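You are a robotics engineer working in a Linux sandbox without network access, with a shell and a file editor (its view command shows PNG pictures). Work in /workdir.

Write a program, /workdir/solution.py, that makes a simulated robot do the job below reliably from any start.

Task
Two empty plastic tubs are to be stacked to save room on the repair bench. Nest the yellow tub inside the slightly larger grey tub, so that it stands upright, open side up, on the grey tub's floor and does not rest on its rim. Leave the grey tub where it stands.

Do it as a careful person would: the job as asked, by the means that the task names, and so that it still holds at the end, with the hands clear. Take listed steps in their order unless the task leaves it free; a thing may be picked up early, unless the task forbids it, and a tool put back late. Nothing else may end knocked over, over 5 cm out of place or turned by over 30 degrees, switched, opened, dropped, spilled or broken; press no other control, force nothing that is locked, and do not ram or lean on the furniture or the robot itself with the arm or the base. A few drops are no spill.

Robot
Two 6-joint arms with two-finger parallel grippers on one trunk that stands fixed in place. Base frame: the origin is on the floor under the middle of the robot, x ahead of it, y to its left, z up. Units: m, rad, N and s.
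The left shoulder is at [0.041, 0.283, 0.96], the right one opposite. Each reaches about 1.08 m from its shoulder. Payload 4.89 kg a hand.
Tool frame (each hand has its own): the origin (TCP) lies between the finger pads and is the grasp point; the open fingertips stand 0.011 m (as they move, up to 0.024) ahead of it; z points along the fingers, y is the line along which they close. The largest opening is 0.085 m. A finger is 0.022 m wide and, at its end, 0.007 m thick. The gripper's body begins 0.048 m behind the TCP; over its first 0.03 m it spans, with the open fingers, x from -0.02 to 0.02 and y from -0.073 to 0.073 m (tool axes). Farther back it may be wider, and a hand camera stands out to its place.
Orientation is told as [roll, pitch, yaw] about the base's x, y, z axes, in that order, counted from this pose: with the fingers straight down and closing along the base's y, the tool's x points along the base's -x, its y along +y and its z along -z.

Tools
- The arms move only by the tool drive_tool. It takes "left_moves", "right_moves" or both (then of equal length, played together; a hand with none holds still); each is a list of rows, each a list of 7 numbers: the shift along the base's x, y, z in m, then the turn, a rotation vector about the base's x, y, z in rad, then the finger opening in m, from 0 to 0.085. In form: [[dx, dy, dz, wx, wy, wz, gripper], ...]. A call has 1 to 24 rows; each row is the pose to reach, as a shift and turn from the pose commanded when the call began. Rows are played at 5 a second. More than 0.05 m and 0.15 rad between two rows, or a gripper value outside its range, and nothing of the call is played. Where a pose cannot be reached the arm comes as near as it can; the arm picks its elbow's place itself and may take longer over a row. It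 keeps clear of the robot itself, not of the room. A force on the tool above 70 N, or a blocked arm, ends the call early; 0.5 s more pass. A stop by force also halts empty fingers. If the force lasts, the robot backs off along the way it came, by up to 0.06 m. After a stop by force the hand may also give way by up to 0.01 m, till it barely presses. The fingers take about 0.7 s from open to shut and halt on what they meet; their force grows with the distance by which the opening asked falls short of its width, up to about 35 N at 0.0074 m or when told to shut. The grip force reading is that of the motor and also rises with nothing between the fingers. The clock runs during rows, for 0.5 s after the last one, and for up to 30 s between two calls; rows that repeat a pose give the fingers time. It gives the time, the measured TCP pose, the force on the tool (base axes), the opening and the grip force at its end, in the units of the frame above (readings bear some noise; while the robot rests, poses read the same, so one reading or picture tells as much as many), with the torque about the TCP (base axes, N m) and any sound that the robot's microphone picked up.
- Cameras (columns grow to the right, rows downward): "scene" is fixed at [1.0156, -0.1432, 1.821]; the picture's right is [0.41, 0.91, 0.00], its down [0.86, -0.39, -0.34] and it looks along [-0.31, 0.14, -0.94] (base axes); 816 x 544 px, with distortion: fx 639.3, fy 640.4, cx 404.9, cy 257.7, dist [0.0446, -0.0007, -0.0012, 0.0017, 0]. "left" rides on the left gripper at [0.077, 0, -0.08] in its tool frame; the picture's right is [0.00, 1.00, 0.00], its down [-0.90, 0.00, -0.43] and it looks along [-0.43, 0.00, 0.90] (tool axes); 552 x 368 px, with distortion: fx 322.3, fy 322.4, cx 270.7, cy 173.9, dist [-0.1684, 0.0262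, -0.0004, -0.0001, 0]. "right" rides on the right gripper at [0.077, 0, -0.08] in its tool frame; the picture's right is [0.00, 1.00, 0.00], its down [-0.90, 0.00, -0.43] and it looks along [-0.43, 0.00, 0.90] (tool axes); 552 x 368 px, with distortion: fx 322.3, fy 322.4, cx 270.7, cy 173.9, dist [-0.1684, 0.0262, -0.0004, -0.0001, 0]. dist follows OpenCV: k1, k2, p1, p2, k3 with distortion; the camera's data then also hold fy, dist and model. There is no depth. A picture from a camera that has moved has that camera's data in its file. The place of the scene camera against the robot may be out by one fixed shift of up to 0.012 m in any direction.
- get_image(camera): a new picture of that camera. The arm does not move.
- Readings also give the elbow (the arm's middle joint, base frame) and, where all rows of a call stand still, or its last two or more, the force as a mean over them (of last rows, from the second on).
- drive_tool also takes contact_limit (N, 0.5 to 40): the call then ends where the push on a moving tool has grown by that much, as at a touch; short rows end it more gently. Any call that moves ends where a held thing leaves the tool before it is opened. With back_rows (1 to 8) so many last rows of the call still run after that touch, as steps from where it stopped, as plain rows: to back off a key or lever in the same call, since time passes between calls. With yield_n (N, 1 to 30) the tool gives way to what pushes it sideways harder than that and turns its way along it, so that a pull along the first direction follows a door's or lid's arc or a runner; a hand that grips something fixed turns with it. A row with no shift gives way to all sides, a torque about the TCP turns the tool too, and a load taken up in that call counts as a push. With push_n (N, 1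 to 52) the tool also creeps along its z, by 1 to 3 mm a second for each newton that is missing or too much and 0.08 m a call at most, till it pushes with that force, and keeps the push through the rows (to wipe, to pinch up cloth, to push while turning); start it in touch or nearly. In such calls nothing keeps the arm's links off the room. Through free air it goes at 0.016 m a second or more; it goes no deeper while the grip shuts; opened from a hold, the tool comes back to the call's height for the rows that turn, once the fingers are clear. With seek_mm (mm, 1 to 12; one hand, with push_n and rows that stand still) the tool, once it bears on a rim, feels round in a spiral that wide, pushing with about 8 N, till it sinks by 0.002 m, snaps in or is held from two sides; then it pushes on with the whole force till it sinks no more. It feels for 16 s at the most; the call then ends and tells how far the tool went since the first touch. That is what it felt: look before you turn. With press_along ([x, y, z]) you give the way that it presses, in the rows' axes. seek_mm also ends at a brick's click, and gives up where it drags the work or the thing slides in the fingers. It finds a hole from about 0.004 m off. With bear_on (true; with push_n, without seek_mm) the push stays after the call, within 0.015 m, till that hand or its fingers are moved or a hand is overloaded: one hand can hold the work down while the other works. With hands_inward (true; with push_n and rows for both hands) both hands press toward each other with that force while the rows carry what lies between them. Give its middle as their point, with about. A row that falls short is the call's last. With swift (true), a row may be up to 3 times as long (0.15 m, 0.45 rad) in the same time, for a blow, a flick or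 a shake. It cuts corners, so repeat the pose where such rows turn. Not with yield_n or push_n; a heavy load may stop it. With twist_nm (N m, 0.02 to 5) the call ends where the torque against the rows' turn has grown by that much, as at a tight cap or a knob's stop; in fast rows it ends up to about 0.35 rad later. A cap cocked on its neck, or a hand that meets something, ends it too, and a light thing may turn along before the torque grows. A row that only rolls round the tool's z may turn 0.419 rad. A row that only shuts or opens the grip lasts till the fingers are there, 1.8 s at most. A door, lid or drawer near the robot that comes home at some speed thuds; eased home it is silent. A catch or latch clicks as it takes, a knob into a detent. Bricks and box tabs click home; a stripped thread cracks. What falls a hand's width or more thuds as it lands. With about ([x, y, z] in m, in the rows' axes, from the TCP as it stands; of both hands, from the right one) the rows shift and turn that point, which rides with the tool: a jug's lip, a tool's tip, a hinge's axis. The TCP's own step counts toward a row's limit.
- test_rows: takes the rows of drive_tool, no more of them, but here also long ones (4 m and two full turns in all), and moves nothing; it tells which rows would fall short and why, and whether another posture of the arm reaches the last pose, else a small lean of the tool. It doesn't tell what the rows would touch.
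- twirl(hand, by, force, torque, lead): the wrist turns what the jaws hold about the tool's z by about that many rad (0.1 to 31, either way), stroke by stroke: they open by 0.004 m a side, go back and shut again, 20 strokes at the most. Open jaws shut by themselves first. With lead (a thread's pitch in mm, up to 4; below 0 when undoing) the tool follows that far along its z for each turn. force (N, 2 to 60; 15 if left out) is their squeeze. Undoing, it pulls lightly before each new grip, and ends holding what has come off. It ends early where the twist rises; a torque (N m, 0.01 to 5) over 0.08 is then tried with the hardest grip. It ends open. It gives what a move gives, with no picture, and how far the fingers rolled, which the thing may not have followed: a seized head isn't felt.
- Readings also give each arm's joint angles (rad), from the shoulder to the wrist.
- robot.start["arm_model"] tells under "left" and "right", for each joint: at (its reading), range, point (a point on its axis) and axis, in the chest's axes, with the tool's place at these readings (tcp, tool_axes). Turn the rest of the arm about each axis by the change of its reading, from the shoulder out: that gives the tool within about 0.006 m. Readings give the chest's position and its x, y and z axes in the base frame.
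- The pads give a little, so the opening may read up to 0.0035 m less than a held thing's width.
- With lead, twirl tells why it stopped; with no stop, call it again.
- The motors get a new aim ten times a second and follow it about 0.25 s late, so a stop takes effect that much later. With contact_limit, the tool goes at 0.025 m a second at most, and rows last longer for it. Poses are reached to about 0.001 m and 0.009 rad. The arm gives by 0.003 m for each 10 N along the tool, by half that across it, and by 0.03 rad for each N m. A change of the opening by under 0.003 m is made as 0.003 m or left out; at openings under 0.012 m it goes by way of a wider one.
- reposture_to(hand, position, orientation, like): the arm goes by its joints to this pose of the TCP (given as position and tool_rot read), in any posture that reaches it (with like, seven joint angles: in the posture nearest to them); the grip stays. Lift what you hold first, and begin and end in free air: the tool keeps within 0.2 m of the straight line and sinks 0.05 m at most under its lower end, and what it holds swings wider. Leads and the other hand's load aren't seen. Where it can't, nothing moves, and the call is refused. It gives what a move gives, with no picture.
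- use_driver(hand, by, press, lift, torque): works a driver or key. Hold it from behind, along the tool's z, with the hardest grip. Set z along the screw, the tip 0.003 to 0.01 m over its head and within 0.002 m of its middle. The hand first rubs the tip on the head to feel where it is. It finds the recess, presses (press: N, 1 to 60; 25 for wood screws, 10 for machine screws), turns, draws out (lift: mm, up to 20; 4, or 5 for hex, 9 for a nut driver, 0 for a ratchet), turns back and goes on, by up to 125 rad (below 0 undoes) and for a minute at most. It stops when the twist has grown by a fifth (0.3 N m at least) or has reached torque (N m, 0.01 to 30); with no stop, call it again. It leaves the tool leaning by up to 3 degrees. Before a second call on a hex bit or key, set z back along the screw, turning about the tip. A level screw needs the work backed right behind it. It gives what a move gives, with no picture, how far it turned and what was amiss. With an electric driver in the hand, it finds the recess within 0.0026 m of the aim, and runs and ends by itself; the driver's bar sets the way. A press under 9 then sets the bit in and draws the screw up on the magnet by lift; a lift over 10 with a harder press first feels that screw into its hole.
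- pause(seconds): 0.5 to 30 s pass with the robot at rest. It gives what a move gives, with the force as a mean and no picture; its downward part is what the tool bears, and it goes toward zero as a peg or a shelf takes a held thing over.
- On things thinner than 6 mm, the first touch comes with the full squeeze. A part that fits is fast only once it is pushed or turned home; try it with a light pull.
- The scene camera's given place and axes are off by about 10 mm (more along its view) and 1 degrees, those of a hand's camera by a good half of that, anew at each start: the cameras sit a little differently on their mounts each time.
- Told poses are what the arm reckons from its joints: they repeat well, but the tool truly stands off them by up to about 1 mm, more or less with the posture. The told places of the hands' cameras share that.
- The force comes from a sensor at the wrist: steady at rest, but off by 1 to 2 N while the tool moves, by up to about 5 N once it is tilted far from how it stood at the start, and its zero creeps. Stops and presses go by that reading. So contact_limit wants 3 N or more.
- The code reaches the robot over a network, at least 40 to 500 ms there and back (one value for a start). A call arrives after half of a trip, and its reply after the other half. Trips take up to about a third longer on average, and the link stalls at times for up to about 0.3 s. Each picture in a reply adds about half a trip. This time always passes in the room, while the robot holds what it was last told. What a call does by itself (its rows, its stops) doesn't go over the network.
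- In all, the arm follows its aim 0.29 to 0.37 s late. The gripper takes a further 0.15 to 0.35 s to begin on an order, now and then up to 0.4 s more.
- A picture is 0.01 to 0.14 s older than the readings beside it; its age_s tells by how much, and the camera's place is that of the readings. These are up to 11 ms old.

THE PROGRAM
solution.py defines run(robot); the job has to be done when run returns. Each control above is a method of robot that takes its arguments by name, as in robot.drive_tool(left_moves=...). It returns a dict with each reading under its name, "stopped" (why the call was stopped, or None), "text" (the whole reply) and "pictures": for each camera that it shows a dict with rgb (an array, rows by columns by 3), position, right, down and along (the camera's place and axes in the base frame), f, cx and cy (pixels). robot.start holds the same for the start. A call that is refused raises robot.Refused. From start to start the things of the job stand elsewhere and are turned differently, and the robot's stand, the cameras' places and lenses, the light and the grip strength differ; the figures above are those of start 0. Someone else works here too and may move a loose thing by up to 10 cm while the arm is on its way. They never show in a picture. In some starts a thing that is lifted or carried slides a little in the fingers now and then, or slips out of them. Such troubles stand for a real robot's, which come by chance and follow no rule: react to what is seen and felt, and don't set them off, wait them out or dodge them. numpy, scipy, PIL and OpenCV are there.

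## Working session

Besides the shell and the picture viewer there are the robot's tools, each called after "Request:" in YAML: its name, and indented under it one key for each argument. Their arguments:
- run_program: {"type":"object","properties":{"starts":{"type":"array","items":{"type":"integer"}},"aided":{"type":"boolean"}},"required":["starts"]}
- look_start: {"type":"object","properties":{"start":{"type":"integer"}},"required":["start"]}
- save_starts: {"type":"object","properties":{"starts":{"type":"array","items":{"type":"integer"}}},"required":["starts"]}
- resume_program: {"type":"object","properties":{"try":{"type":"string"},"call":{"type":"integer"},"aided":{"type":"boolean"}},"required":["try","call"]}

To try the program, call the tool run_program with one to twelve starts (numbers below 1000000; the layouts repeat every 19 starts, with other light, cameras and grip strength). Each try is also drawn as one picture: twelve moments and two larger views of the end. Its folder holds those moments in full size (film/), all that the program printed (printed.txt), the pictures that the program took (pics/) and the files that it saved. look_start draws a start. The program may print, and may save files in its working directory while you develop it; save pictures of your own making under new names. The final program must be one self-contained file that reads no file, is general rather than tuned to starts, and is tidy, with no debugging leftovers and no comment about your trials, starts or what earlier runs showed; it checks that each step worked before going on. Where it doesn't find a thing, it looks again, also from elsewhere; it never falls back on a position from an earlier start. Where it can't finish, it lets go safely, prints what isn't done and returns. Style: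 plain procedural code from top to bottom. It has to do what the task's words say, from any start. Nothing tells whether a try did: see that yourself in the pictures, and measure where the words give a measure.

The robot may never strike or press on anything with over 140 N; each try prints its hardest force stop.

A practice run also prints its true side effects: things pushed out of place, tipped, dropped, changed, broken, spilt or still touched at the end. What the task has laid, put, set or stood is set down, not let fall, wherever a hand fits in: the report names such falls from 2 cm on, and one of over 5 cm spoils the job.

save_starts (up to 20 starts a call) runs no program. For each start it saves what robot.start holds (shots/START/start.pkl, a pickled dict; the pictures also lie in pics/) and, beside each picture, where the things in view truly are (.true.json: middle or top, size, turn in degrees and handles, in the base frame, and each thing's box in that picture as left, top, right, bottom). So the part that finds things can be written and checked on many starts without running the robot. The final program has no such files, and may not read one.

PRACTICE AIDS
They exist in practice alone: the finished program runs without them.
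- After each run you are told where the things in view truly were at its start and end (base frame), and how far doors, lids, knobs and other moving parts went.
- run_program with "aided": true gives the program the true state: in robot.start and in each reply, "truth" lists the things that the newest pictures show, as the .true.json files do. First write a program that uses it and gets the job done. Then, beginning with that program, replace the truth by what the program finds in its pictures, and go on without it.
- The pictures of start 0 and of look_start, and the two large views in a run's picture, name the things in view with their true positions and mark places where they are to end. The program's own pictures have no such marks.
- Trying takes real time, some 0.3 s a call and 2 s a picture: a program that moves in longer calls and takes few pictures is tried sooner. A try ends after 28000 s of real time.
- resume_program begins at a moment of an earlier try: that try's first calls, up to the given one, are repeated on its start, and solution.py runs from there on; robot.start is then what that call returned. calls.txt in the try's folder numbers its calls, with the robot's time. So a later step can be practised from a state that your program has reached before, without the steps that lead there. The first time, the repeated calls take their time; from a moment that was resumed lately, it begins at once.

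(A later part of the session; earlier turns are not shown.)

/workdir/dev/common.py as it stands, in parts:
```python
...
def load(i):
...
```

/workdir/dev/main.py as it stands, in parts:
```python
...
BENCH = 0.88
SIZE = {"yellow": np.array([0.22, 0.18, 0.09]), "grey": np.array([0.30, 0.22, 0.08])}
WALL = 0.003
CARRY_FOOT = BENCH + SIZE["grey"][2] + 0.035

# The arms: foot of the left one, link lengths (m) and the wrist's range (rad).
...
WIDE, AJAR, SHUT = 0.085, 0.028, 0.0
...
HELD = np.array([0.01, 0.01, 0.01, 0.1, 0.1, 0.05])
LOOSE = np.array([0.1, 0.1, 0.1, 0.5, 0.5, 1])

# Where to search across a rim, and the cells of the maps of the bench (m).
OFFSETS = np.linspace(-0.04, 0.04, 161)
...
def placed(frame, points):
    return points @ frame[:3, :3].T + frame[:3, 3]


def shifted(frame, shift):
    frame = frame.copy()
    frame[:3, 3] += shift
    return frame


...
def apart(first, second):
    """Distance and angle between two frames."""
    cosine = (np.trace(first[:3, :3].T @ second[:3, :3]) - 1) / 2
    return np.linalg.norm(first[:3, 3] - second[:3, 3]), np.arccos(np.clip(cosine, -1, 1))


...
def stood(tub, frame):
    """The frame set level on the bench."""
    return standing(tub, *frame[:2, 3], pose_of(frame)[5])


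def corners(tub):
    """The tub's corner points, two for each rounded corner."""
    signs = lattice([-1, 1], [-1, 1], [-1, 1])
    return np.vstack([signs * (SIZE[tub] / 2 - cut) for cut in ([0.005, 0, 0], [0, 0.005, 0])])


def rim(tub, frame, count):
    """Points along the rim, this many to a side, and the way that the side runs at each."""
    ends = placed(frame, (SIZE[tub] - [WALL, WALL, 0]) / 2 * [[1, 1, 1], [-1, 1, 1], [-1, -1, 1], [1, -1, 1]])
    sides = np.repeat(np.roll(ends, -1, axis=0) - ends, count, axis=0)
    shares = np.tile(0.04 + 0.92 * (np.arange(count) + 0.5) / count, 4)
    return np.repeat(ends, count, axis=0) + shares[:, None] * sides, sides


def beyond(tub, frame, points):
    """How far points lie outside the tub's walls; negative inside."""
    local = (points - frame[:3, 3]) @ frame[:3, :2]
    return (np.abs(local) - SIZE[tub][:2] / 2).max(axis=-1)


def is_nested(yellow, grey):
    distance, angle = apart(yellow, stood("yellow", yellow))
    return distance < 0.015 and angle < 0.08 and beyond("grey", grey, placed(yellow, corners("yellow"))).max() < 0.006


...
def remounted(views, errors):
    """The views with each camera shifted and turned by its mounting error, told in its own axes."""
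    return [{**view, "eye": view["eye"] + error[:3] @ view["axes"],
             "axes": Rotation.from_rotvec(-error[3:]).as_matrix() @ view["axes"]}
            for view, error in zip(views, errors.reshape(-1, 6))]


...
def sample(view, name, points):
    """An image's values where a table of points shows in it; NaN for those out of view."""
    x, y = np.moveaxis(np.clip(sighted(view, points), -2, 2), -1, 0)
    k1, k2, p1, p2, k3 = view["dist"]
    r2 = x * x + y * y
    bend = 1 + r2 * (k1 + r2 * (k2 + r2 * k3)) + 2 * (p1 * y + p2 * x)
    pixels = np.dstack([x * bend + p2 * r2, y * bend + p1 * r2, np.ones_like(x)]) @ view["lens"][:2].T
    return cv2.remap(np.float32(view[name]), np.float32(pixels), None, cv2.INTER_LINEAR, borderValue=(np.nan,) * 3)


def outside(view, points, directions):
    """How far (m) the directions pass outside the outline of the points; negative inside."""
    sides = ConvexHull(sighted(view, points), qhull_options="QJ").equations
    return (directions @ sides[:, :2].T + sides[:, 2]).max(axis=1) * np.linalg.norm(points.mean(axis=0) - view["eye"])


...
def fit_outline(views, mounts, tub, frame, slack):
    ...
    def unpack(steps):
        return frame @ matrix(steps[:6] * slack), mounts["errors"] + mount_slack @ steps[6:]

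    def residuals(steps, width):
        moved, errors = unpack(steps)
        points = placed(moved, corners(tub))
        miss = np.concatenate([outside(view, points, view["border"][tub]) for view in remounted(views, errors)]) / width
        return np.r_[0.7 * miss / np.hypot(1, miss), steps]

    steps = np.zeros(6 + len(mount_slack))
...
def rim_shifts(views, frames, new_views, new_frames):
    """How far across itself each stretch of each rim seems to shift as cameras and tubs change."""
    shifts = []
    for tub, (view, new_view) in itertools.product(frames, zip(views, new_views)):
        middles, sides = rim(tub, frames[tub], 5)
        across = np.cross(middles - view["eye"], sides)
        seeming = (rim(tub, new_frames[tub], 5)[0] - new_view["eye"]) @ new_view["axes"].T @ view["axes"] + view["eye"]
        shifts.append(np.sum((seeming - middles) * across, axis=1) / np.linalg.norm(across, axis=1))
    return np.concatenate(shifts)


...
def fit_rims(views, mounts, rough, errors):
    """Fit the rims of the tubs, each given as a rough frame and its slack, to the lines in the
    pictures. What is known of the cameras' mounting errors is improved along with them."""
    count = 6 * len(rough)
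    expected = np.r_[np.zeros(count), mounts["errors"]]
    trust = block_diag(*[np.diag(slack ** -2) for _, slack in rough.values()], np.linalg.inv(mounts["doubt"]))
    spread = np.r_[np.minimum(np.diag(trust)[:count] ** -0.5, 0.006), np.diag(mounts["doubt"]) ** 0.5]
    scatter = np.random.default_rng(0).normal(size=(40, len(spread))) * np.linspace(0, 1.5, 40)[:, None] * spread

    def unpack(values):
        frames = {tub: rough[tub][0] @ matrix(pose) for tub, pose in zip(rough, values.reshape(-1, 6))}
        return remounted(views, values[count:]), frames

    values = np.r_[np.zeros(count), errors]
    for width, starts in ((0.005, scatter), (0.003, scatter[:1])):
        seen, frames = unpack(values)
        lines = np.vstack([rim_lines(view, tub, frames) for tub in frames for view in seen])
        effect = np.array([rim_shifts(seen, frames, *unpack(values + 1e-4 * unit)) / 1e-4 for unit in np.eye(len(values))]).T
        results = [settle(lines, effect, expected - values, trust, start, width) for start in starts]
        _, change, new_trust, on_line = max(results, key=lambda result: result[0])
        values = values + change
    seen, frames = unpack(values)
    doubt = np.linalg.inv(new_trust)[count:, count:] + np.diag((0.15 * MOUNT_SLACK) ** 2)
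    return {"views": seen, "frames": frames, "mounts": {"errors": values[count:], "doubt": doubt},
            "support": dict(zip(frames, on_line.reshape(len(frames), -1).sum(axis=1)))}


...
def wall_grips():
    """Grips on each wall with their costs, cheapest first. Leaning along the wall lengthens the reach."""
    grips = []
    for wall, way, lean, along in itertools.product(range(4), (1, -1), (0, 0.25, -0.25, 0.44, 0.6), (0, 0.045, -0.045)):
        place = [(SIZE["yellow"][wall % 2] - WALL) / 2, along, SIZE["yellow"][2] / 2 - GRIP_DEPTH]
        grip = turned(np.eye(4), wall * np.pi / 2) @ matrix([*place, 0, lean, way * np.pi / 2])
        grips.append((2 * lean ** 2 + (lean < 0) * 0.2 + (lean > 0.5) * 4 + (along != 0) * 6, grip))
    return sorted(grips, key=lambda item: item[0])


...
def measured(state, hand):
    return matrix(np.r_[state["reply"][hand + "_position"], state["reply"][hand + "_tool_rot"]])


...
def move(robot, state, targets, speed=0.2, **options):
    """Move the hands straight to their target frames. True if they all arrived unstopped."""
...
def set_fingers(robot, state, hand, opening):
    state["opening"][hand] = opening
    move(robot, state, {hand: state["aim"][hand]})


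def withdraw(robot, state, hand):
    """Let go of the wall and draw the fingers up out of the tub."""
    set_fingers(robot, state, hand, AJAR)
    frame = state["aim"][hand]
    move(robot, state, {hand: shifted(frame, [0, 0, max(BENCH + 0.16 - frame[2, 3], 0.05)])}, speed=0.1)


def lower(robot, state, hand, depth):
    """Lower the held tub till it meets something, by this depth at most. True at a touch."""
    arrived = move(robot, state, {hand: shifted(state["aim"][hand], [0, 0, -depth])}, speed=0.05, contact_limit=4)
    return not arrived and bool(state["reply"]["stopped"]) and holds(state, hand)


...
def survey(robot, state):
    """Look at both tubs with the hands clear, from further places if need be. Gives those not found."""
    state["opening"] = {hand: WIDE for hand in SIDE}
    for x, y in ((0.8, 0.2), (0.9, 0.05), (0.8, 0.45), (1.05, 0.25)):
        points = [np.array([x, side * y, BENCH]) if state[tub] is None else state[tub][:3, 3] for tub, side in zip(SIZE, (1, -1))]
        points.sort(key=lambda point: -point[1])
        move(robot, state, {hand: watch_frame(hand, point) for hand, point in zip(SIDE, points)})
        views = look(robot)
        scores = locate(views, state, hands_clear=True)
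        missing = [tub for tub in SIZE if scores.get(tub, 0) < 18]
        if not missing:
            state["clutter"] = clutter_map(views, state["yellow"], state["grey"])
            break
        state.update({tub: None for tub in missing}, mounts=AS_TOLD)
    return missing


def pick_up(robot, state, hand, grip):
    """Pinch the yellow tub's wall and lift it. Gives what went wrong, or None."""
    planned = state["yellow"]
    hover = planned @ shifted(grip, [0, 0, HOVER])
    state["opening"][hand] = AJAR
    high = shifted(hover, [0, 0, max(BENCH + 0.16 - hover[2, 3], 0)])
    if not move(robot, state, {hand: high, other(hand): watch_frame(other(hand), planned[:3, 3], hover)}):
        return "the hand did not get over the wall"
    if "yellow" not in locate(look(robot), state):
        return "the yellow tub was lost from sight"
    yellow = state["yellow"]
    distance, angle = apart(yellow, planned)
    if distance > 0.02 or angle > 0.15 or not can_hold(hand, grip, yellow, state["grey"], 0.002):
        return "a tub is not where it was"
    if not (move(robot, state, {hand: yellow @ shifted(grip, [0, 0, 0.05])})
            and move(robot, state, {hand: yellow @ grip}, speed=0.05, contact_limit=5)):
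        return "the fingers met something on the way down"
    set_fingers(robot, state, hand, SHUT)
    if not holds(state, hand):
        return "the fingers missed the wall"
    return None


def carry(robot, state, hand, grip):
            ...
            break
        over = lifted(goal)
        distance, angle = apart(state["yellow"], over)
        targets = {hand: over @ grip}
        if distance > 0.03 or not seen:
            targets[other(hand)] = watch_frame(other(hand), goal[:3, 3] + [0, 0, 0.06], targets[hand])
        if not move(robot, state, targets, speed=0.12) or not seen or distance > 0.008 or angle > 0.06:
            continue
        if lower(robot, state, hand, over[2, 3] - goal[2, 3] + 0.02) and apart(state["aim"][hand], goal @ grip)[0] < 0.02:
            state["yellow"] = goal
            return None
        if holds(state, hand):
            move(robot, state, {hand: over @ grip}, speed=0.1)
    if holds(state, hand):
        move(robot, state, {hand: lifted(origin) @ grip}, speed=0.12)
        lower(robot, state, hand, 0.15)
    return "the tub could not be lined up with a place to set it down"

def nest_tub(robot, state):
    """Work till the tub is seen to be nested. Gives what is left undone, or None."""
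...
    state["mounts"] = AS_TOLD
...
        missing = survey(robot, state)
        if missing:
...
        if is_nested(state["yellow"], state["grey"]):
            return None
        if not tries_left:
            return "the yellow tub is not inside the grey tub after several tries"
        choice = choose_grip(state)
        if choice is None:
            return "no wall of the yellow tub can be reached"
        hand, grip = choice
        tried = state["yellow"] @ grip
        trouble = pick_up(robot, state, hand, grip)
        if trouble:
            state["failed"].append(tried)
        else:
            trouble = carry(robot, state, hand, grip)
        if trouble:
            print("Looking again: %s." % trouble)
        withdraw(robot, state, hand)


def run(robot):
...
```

```bash
cd /workdir/dev && python - <<'E'
s=open('main.py').read()
def rep(a,b):
    global s
    assert s.count(a)==1,(s.count(a),a)
    s=s.replace(a,b)
rep('''    distance, angle = apart(yellow, stood("yellow", yellow))
    return distance < 0.015 and angle < 0.08 and beyond("grey", grey, placed(yellow, corners("yellow"))).max() < 0.006
''','''    """Whether the yellow tub stands level, at the height of the grey tub's floor and within its walls."""
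    height, lean = apart(yellow, stood("yellow", yellow))
    overhang = beyond("grey", grey, placed(yellow, corners("yellow"))).max()
    return height < 0.015 and lean < 0.08 and overhang < 0.006
''')
rep('''    return cv2.remap(np.float32(view[name]), np.float32(pixels), None, cv2.INTER_LINEAR, borderValue=(np.nan,) * 3)
''','''    image = np.float32(view[name])
    return cv2.remap(image, np.float32(pixels), None, cv2.INTER_LINEAR, borderValue=(np.nan,) * 3)
''')
rep('''    return (directions @ sides[:, :2].T + sides[:, 2]).max(axis=1) * np.linalg.norm(points.mean(axis=0) - view["eye"])
''','''    depth = np.linalg.norm(points.mean(axis=0) - view["eye"])
    return depth * (directions @ sides[:, :2].T + sides[:, 2]).max(axis=1)
''')
rep('''        miss = np.concatenate([outside(view, points, view["border"][tub]) for view in remounted(views, errors)]) / width
        return np.r_[0.7 * miss / np.hypot(1, miss), steps]
''','''        miss = np.concatenate([outside(view, points, view["border"][tub]) for view in remounted(views, errors)])
        return np.r_[0.7 * miss / np.hypot(width, miss), steps]
''')
rep('''        seeming = (rim(tub, new_frames[tub], 5)[0] - new_view["eye"]) @ new_view["axes"].T @ view["axes"] + view["eye"]
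''','''        local = (rim(tub, new_frames[tub], 5)[0] - new_view["eye"]) @ new_view["axes"].T
        seeming = view["eye"] + local @ view["axes"]
''')
rep('''        effect = np.array([rim_shifts(seen, frames, *unpack(values + 1e-4 * unit)) / 1e-4 for unit in np.eye(len(values))]).T
''','''        nudges = 1e-4 * np.eye(len(values))
        effect = np.array([rim_shifts(seen, frames, *unpack(values + nudge)) for nudge in nudges]).T / 1e-4
''')
rep('''    """Fit the rims of the tubs, each given as a rough frame and its slack, to the lines in the
    pictures. What is known of the cameras' mounting errors is improved along with them."""''','''    """Fit the rims of the tubs, each given as a rough frame and its slack, to the lines in the
    pictures. The cameras' mounting errors are fitted along with them, beginning at these errors."""''')
rep('''    grips = []
    for wall, way, lean, along in itertools.product(range(4), (1, -1), (0, 0.25, -0.25, 0.44, 0.6), (0, 0.045, -0.045)):
''','''    grips = []
    leans, off_middle = (0, 0.25, -0.25, 0.44, 0.6), (0, 0.045, -0.045)
    for wall, way, lean, along in itertools.product(range(4), (1, -1), leans, off_middle):
''')
rep('''        points = [np.array([x, side * y, BENCH]) if state[tub] is None else state[tub][:3, 3] for tub, side in zip(SIZE, (1, -1))]
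''','''        points = [np.array([x, side * y, BENCH]) if state[tub] is None else state[tub][:3, 3]
                  for tub, side in zip(SIZE, (1, -1))]
''')
rep('''        if lower(robot, state, hand, over[2, 3] - goal[2, 3] + 0.02) and apart(state["aim"][hand], goal @ grip)[0] < 0.02:
''','''        touched = lower(robot, state, hand, over[2, 3] - goal[2, 3] + 0.02)
        if touched and apart(measured(state, hand), goal @ grip)[0] < 0.02:
''')
rep('''    """Let go of the wall and draw the fingers up out of the tub."""
    set_fingers(robot, state, hand, AJAR)
    frame = state["aim"][hand]
    move(robot, state, {hand: shifted(frame, [0, 0, max(BENCH + 0.16 - frame[2, 3], 0.05)])}, speed=0.1)
''','''    """Let go of the wall and draw the fingers up out of the tub. True if they came clear."""
    for _ in range(3):
        set_fingers(robot, state, hand, AJAR)
        frame = state["aim"][hand]
        move(robot, state, {hand: shifted(frame, [0, 0, max(ABOVE_RIMS - frame[2, 3], 0.05)])}, speed=0.1)
        if measured(state, hand)[2, 3] > ABOVE_RIMS - 0.03:
            return True
    return False
''')
rep('max(BENCH + 0.16 - hover[2, 3], 0)','max(ABOVE_RIMS - hover[2, 3], 0)')
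rep('''            print("Looking again: %s." % trouble)
        withdraw(robot, state, hand)
''','''            print("Looking again: %s." % trouble)
        if not withdraw(robot, state, hand):
            return "the %s hand could not be drawn clear of the tubs" % hand
''')
rep('''CARRY_FOOT = BENCH + SIZE["grey"][2] + 0.035
''','''
# Heights (m) of the carried tub's underside and of an empty hand as they pass over the tubs.
CARRY_FOOT = BENCH + SIZE["grey"][2] + 0.035
ABOVE_RIMS = BENCH + 0.16
''')
rep('''LOOSE = np.array([0.1, 0.1, 0.1, 0.5, 0.5, 1])

''','''LOOSE = np.array([0.1, 0.1, 0.1, 0.5, 0.5, 1])

''')
open('main.py','w').write(s)
E
awk 'length>118{print FILENAME":"FNR": "length}' main.py; sed -n 1,58p main.py; sed -n '/# -* the job/,$p' main.py
python - <<'E'
import pickle
print({tuple(round(x,3) for x in pickle.load(open(f'/workdir/shots/{i}/start.pkl','rb'))['chest position']) for i in range(19)})
E
```

```text
"""Nest the yellow tub inside the grey tub.

One hand pinches a wall of the yellow tub and carries it, while the other hand's camera and
the scene camera watch. Where no single arm reaches both tubs, the yellow tub is first set
down on a bare spot of the bench that the other arm reaches.

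A pose is [x, y, z, roll, pitch, yaw] in the base frame, and a frame is its 4 x 4 matrix. A
tub's origin is its middle, with x along its length. A hand's frame is as the readings count
it: z points from the fingers to the wrist. A grip is the hand's frame in the tub's frame.
"""
import itertools

import cv2
import numpy as np
from scipy.linalg import block_diag
from scipy.ndimage import gaussian_filter1d, maximum_filter1d
from scipy.optimize import least_squares
from scipy.spatial import ConvexHull
from scipy.spatial.transform import Rotation

# The bench and the tubs (m).
BENCH = 0.88
SIZE = {"yellow": np.array([0.22, 0.18, 0.09]), "grey": np.array([0.30, 0.22, 0.08])}
WALL = 0.003

# Heights (m) of the carried tub's underside and of an empty hand as they pass over the tubs.
CARRY_FOOT = BENCH + SIZE["grey"][2] + 0.035
ABOVE_RIMS = BENCH + 0.16

# The arms: foot of the left one, link lengths (m) and the wrist's range (rad).
SIDE = {"left": 1, "right": -1}
ARM_FOOT = np.array([0.06, 0.42, 0.96])
ARM_LENGTH, ARM_OFFSET, WRIST_LINK, HAND_LENGTH = 0.817, 0.134, 0.1, 0.242
WRIST_TURN = 3.0
CAMERA_LEAN = 0.445

# The grip on a wall (m).
GRIP_DEPTH = 0.013
WIDE, AJAR, SHUT = 0.085, 0.028, 0.0
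HOVER = 0.06

# How far the cameras and the tubs may be from their assumed poses (m and rad).
CAMERAS = ("scene", "left", "right")
MOUNT_SLACK = np.repeat([0.008, 0.012, 0.004, 0.007, 0.004, 0.007], 3)
AS_TOLD = {"errors": np.zeros(len(MOUNT_SLACK)), "doubt": np.diag(MOUNT_SLACK ** 2)}
STANDING = np.array([0.1, 0.1, 0.002, 0.001, 0.001, 1])
HELD = np.array([0.01, 0.01, 0.01, 0.1, 0.1, 0.05])
LOOSE = np.array([0.1, 0.1, 0.1, 0.5, 0.5, 1])

# Where to search across a rim, and the cells of the maps of the bench (m).
OFFSETS = np.linspace(-0.04, 0.04, 161)
CELL = 0.005
GRID = np.stack(np.meshgrid(np.arange(0.4, 1.3, CELL), np.arange(-0.8, 0.9, CELL), indexing="ij"), -1)


# ---------------------------------------------------------------- geometry

def matrix(pose):
# ---------------------------------------------------------------- the job

def survey(robot, state):
    """Look at both tubs with the hands clear, from further places if need be. Gives those not found."""
    state["opening"] = {hand: WIDE for hand in SIDE}
    for x, y in ((0.8, 0.2), (0.9, 0.05), (0.8, 0.45), (1.05, 0.25)):
        points = [np.array([x, side * y, BENCH]) if state[tub] is None else state[tub][:3, 3]
                  for tub, side in zip(SIZE, (1, -1))]
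        points.sort(key=lambda point: -point[1])
        move(robot, state, {hand: watch_frame(hand, point) for hand, point in zip(SIDE, points)})
        views = look(robot)
        scores = locate(views, state, hands_clear=True)
        missing = [tub for tub in SIZE if scores.get(tub, 0) < 18]
        if not missing:
            state["clutter"] = clutter_map(views, state["yellow"], state["grey"])
            break
        state.update({tub: None for tub in missing}, mounts=AS_TOLD)
    return missing


def pick_up(robot, state, hand, grip):
    """Pinch the yellow tub's wall and lift it. Gives what went wrong, or None."""
    planned = state["yellow"]
    hover = planned @ shifted(grip, [0, 0, HOVER])
    state["opening"][hand] = AJAR
    high = shifted(hover, [0, 0, max(ABOVE_RIMS - hover[2, 3], 0)])
    if not move(robot, state, {hand: high, other(hand): watch_frame(other(hand), planned[:3, 3], hover)}):
        return "the hand did not get over the wall"
    if "yellow" not in locate(look(robot), state):
        return "the yellow tub was lost from sight"
    yellow = state["yellow"]
    distance, angle = apart(yellow, planned)
    if distance > 0.02 or angle > 0.15 or not can_hold(hand, grip, yellow, state["grey"], 0.002):
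        return "a tub is not where it was"
    if not (move(robot, state, {hand: yellow @ shifted(grip, [0, 0, 0.05])})
            and move(robot, state, {hand: yellow @ grip}, speed=0.05, contact_limit=5)):
        return "the fingers met something on the way down"
    set_fingers(robot, state, hand, SHUT)
    if not holds(state, hand):
        return "the fingers missed the wall"
    return None


def carry(robot, state, hand, grip):
    """Lift the tub over its goal, line it up by sight and set it down. Gives what went wrong, or None."""
    origin = state["yellow"]
    move(robot, state, {hand: lifted(origin) @ grip}, speed=0.1)
    for _ in range(10):
        if not holds(state, hand):
            return "the tub slipped out of the fingers"
        state["yellow"] = measured(state, hand) @ np.linalg.inv(grip)
        seen = len(locate(look(robot), state, held=True)) == len(SIZE)
        grip = np.linalg.inv(state["yellow"]) @ measured(state, hand)
        goal = best_goal(hand, grip, nest_goals(state["grey"]), state, 0.005)[1]
        if goal is None:
            goal = best_goal(hand, grip, staging_goals(state["grey"], state["clutter"]), state, 0.012)[1]
        if goal is None:
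            break
        over = lifted(goal)
        distance, angle = apart(state["yellow"], over)
        targets = {hand: over @ grip}
        if distance > 0.03 or not seen:
            targets[other(hand)] = watch_frame(other(hand), goal[:3, 3] + [0, 0, 0.06], targets[hand])
        if not move(robot, state, targets, speed=0.12) or not seen or distance > 0.008 or angle > 0.06:
            continue
        touched = lower(robot, state, hand, over[2, 3] - goal[2, 3] + 0.02)
        if touched and apart(measured(state, hand), goal @ grip)[0] < 0.02:
            state["yellow"] = goal
            return None
        if holds(state, hand):
            move(robot, state, {hand: over @ grip}, speed=0.1)
    if holds(state, hand):
        move(robot, state, {hand: lifted(origin) @ grip}, speed=0.12)
        lower(robot, state, hand, 0.15)
    return "the tub could not be lined up with a place to set it down"


def nest_tub(robot, state):
    """Work till the tub is seen to be nested. Gives what is left undone, or None."""
    locate([make_view(robot.start["pictures"][camera]) for camera in CAMERAS], state, hands_clear=True)
    state["mounts"] = AS_TOLD
    for tries_left in range(25, -1, -1):
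        missing = survey(robot, state)
        if missing:
            return "the %s tub was not found" % " tub and the ".join(missing)
        if is_nested(state["yellow"], state["grey"]):
            return None
        if not tries_left:
            return "the yellow tub is not inside the grey tub after several tries"
        choice = choose_grip(state)
        if choice is None:
            return "no wall of the yellow tub can be reached"
        hand, grip = choice
        tried = state["yellow"] @ grip
        trouble = pick_up(robot, state, hand, grip)
        if trouble:
            state["failed"].append(tried)
        else:
            trouble = carry(robot, state, hand, grip)
        if trouble:
            print("Looking again: %s." % trouble)
        if not withdraw(robot, state, hand):
            return "the %s hand could not be drawn clear of the tubs" % hand


def run(robot):
    state = {"reply": robot.start, "opening": {hand: WIDE for hand in SIDE},
             "yellow": None, "grey": None, "mounts": AS_TOLD, "failed": []}
    state["aim"] = {hand: measured(state, hand) for hand in SIDE}
    try:
        undone = nest_tub(robot, state)
    except robot.Refused as refusal:
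        undone = "the tubs are not nested, as a move was refused (%s)" % refusal
        for hand in SIDE:
            state["aim"][hand] = measured(state, hand)
            if holds(state, hand):
                lower(robot, state, hand, 0.15)
                withdraw(robot, state, hand)
    print("Not done: %s." % undone if undone else "Done: the yellow tub stands on the grey tub's floor.")
{(-0.0, -0.0, 0.96)}
```

```bash
cd /workdir/dev && python - <<'E'
s=open('main.py').read()
s=s.replace('''def pick_up(robot, state, hand, grip):
    """Pinch the yellow tub's wall and lift it. Gives what went wrong, or None."""''','''def pinch(robot, state, hand, grip):
    """Go over the yellow tub's wall, look again and pinch it. Gives what went wrong, or None."""''')
s=s.replace("trouble = pick_up(","trouble = pinch(")
open('main.py','w').write(s)
E
cp main.py ../solution.py; grep -c "" ../solution.py
```

```text
736
```

Request:
run_program:
  starts: [100,101,102,103,104,105,106,107,108,109,110,111]
  aided: false

```text
start 100: the program ran to its end; ended at 101 s after 50 calls; force stops 0; side effects: none; picture: runs/009_start100/film.png
truly, at the start (base frame, m): frets tub middle [0.879, 0.081, 0.925], turned 137.0 degrees; scrap tape tub top [0.82, -0.247, 0.883], turned 180.0 degrees; scrap tape tub middle [0.82, -0.247, 0.92], turned 180.0 degrees; valve tester power switch middle [0.814, 0.545, 0.965], turned to -7.0 degrees (shut -7.0, open 7.0); amplifier valve middle [0.692, 0.596, 0.895], turned -88.0 degrees
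truly, at the end (base frame, m): frets tub middle [0.821, -0.249, 0.929], turned 180.0 degrees; scrap tape tub top [0.82, -0.247, 0.883], turned 180.0 degrees
truly, parts that move: valve tester power switch turns from -7 (shut) to 7 (open) degrees: -7 at the start, -7 to -7 on the way, -7 at the end; polish spray trigger turns from 0 (shut) to 20 (open) degrees: -0 at the start, -0 to -0 on the way, -0 at the end; valve tester test key slides from 0 (shut) to 3 (open) mm: -0 at the start, -0 to -0 on the way, -0 at the end
Done: the yellow tub stands on the grey tub's floor.

start 101: the program ran to its end; ended at 53 s after 28 calls; force stops 0; side effects: none; picture: runs/009_start101/film.png
truly, at the start (base frame, m): frets tub middle [0.748, 0.201, 0.925], turned -86.0 degrees; scrap tape tub top [0.687, -0.12, 0.883], turned 180.0 degrees; scrap tape tub middle [0.687, -0.12, 0.92], turned 180.0 degrees; valve tester power switch middle [0.814, 0.595, 0.965], turned to -7.0 degrees (shut -7.0, open 7.0)
truly, at the end (base frame, m): frets tub middle [0.688, -0.12, 0.929], turned 0.0 degrees; scrap tape tub top [0.687, -0.12, 0.883], turned 180.0 degrees
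truly, parts that move: valve tester power switch turns from -7 (shut) to 7 (open) degrees: -7 at the start, -7 to -7 on the way, -7 at the end; valve tester test key slides from 0 (shut) to 3 (open) mm: -0 at the start, -0 to -0 on the way, -0 at the end; polish spray trigger turns from 0 (shut) to 20 (open) degrees: -0 at the start, -0 to -0 on the way, -0 at the end
Done: the yellow tub stands on the grey tub's floor.

start 102: the program ran to its end; ended at 59 s after 29 calls; force stops 0; side effects: none; picture: runs/009_start102/film.png
truly, at the start (base frame, m): frets tub middle [0.697, 0.351, 0.925], turned 22.0 degrees; scrap tape tub top [0.82, -0.129, 0.883], turned -180.0 degrees; valve tester power switch middle [0.814, 0.545, 0.965], turned to -7.0 degrees (shut -7.0, open 7.0); amplifier valve middle [0.692, 0.596, 0.895], turned -88.0 degrees; valve tester test key middle [0.81, 0.62, 0.963], slid to -0.0 (shut 0.0, open 0.003); amplifier valve middle [0.691, 0.691, 0.895], turned 83.0 degrees; scrap tape tub middle [0.82, -0.129, 0.92], turned -180.0 degrees
truly, at the end (base frame, m): frets tub middle [0.82, -0.129, 0.929], turned 0.0 degrees; scrap tape tub top [0.82, -0.129, 0.883], turned -180.0 degrees
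truly, parts that move: valve tester power switch turns from -7 (shut) to 7 (open) degrees: -7 at the start, -7 to -7 on the way, -7 at the end; valve tester test key slides from 0 (shut) to 3 (open) mm: -0 at the start, -0 to -0 on the way, -0 at the end; valve tester heater v selector turns from 0 (shut) to 150 (open) degrees: 0 at the start, 0 to 0 on the way, 0 at the end
Done: the yellow tub stands on the grey tub's floor.

start 103: the program ran to its end; ended at 44 s after 27 calls; force stops 0; side effects: none; picture: runs/009_start103/film.png
truly, at the start (base frame, m): frets tub middle [0.784, 0.101, 0.925], turned 39.0 degrees; scrap tape tub top [0.87, -0.225, 0.883], turned 180.0 degrees; scrap tape tub middle [0.87, -0.225, 0.92], turned 180.0 degrees
truly, at the end (base frame, m): frets tub middle [0.872, -0.225, 0.929], turned 0.0 degrees; scrap tape tub top [0.87, -0.225, 0.883], turned 180.0 degrees
truly, parts that move: valve tester power switch turns from -7 (shut) to 7 (open) degrees: -7 at the start, -7 to -7 on the way, -7 at the end
Done: the yellow tub stands on the grey tub's floor.

start 104: the program ran to its end; ended at 100 s after 46 calls; force stops 0; side effects: none; picture: runs/009_start104/film.png
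truly, at the start (base frame, m): frets tub middle [0.824, -0.01, 0.925], turned 173.0 degrees; scrap tape tub top [0.87, -0.289, 0.883], turned -180.0 degrees; scrap tape tub middle [0.87, -0.289, 0.92], turned -180.0 degrees
truly, at the end (base frame, m): frets tub middle [0.87, -0.29, 0.929], turned 180.0 degrees; scrap tape tub top [0.87, -0.289, 0.883], turned 180.0 degrees
Looking again: the tub slipped out of the fingers.
Done: the yellow tub stands on the grey tub's floor.

start 105: the program ran to its end; ended at 45 s after 27 calls; force stops 0; side effects: none; picture: runs/009_start105/film.png
truly, at the start (base frame, m): frets tub middle [0.708, 0.078, 0.925], turned 2.0 degrees; scrap tape tub top [0.68, -0.17, 0.883], turned 180.0 degrees; scrap tape tub middle [0.68, -0.17, 0.92], turned 180.0 degrees
truly, at the end (base frame, m): frets tub middle [0.678, -0.171, 0.929], turned 0.0 degrees; scrap tape tub top [0.68, -0.17, 0.883], turned 180.0 degrees; scrap tape tub middle [0.68, -0.17, 0.92], turned 180.0 degrees
truly, parts that move: valve tester power switch turns from -7 (shut) to 7 (open) degrees: -7 at the start, -7 to -7 on the way, -7 at the end
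Done: the yellow tub stands on the grey tub's floor.

start 106: the program ran to its end; ended at 54 s after 29 calls; force stops 0; side effects: none; picture: runs/009_start106/film.png
truly, at the start (base frame, m): frets tub middle [0.75, 0.248, 0.925], turned 172.0 degrees; scrap tape tub top [0.82, -0.267, 0.883], turned 180.0 degrees; scrap tape tub middle [0.82, -0.267, 0.92], turned 180.0 degrees; valve tester power switch middle [0.814, 0.495, 0.965], turned to -7.0 degrees (shut -7.0, open 7.0)
truly, at the end (base frame, m): frets tub middle [0.819, -0.267, 0.929], turned 179.0 degrees; scrap tape tub top [0.82, -0.267, 0.883], turned 180.0 degrees
truly, parts that move: valve tester power switch turns from -7 (shut) to 7 (open) degrees: -7 at the start, -7 to -7 on the way, -7 at the end; valve tester test key slides from 0 (shut) to 3 (open) mm: -0 at the start, -0 to -0 on the way, -0 at the end; valve tester heater v selector turns from 0 (shut) to 150 (open) degrees: 0 at the start, 0 to 0 on the way, 0 at the end
Done: the yellow tub stands on the grey tub's floor.

start 107: the program ran to its end; ended at 42 s after 27 calls; force stops 0; side effects: none; picture: runs/009_start107/film.png
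truly, at the start (base frame, m): frets tub middle [0.855, 0.068, 0.925], turned -36.0 degrees; scrap tape tub top [0.783, -0.22, 0.883], turned 180.0 degrees; scrap tape tub middle [0.783, -0.22, 0.92], turned 180.0 degrees
truly, at the end (base frame, m): frets tub middle [0.784, -0.221, 0.929], turned 0.0 degrees; scrap tape tub top [0.783, -0.22, 0.883], turned 180.0 degrees; scrap tape tub middle [0.783, -0.22, 0.92], turned 180.0 degrees
truly, parts that move: valve tester power switch turns from -7 (shut) to 7 (open) degrees: -7 at the start, -7 to -7 on the way, -7 at the end; valve tester test key slides from 0 (shut) to 3 (open) mm: -0 at the start, -0 to -0 on the way, -0 at the end; polish spray trigger turns from 0 (shut) to 20 (open) degrees: -0 at the start, -0 to -0 on the way, -0 at the end
Done: the yellow tub stands on the grey tub's floor.

start 108: the program ran to its end; ended at 155 s after 71 calls; force stops 0; side effects: none; picture: runs/009_start108/film.png
truly, at the start (base frame, m): frets tub middle [0.947, 0.139, 0.925], turned -85.0 degrees; scrap tape tub top [0.82, -0.283, 0.883], turned -180.0 degrees; scrap tape tub middle [0.82, -0.283, 0.92], turned -180.0 degrees
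truly, at the end (base frame, m): frets tub middle [0.821, -0.283, 0.929], turned 180.0 degrees; scrap tape tub top [0.82, -0.283, 0.883], turned -180.0 degrees
truly, parts that move: valve tester power switch turns from -7 (shut) to 7 (open) degrees: -7 at the start, -7 to -7 on the way, -7 at the end; valve tester test key slides from 0 (shut) to 3 (open) mm: -0 at the start, -0 to -0 on the way, -0 at the end; polish spray trigger turns from 0 (shut) to 20 (open) degrees: -0 at the start, -0 to -0 on the way, -0 at the end
Looking again: the hand did not get over the wall.
Looking again: the hand did not get over the wall.
Looking again: the hand did not get over the wall.
Done: the yellow tub stands on the grey tub's floor.

start 109: the program ran to its end; ended at 47 s after 28 calls; force stops 0; side effects: none; picture: runs/009_start109/film.png
truly, at the start (base frame, m): frets tub middle [0.79, 0.068, 0.925], turned 175.0 degrees; scrap tape tub top [0.87, -0.162, 0.883], turned 180.0 degrees; scrap tape tub middle [0.87, -0.162, 0.92], turned 180.0 degrees
truly, at the end (base frame, m): frets tub middle [0.871, -0.163, 0.929], turned 180.0 degrees; scrap tape tub top [0.87, -0.162, 0.883], turned 180.0 degrees
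Done: the yellow tub stands on the grey tub's floor.

start 110: the program ran to its end; ended at 43 s after 27 calls; force stops 0; side effects: none; picture: runs/009_start110/film.png
truly, at the start (base frame, m): frets tub middle [0.888, -0.023, 0.925], turned -102.0 degrees; scrap tape tub top [0.82, -0.278, 0.883], turned 180.0 degrees; scrap tape tub middle [0.82, -0.278, 0.92], turned 180.0 degrees
truly, at the end (base frame, m): frets tub middle [0.819, -0.281, 0.929], turned 180.0 degrees; scrap tape tub top [0.82, -0.278, 0.883], turned 180.0 degrees
truly, parts that move: polish spray trigger turns from 0 (shut) to 20 (open) degrees: -0 at the start, -0 to -0 on the way, -0 at the end; valve tester power switch turns from -7 (shut) to 7 (open) degrees: -7 at the start, -7 to -7 on the way, -7 at the end
Done: the yellow tub stands on the grey tub's floor.

start 111: the program ran to its end; ended at 52 s after 27 calls; force stops 0; side effects: none; picture: runs/009_start111/film.png
truly, at the start (base frame, m): frets tub middle [0.751, 0.153, 0.925], turned -155.0 degrees; scrap tape tub top [0.82, -0.238, 0.883], turned -180.0 degrees; scrap tape tub middle [0.82, -0.238, 0.92], turned -180.0 degrees
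truly, at the end (base frame, m): frets tub middle [0.82, -0.24, 0.929], turned 180.0 degrees; scrap tape tub top [0.82, -0.238, 0.883], turned 180.0 degrees
truly, parts that move: valve tester power switch turns from -7 (shut) to 7 (open) degrees: -7 at the start, -7 to -7 on the way, -7 at the end; valve tester test key slides from 0 (shut) to 3 (open) mm: -0 at the start, -0 to -0 on the way, -0 at the end
Done: the yellow tub stands on the grey tub's floor.
```

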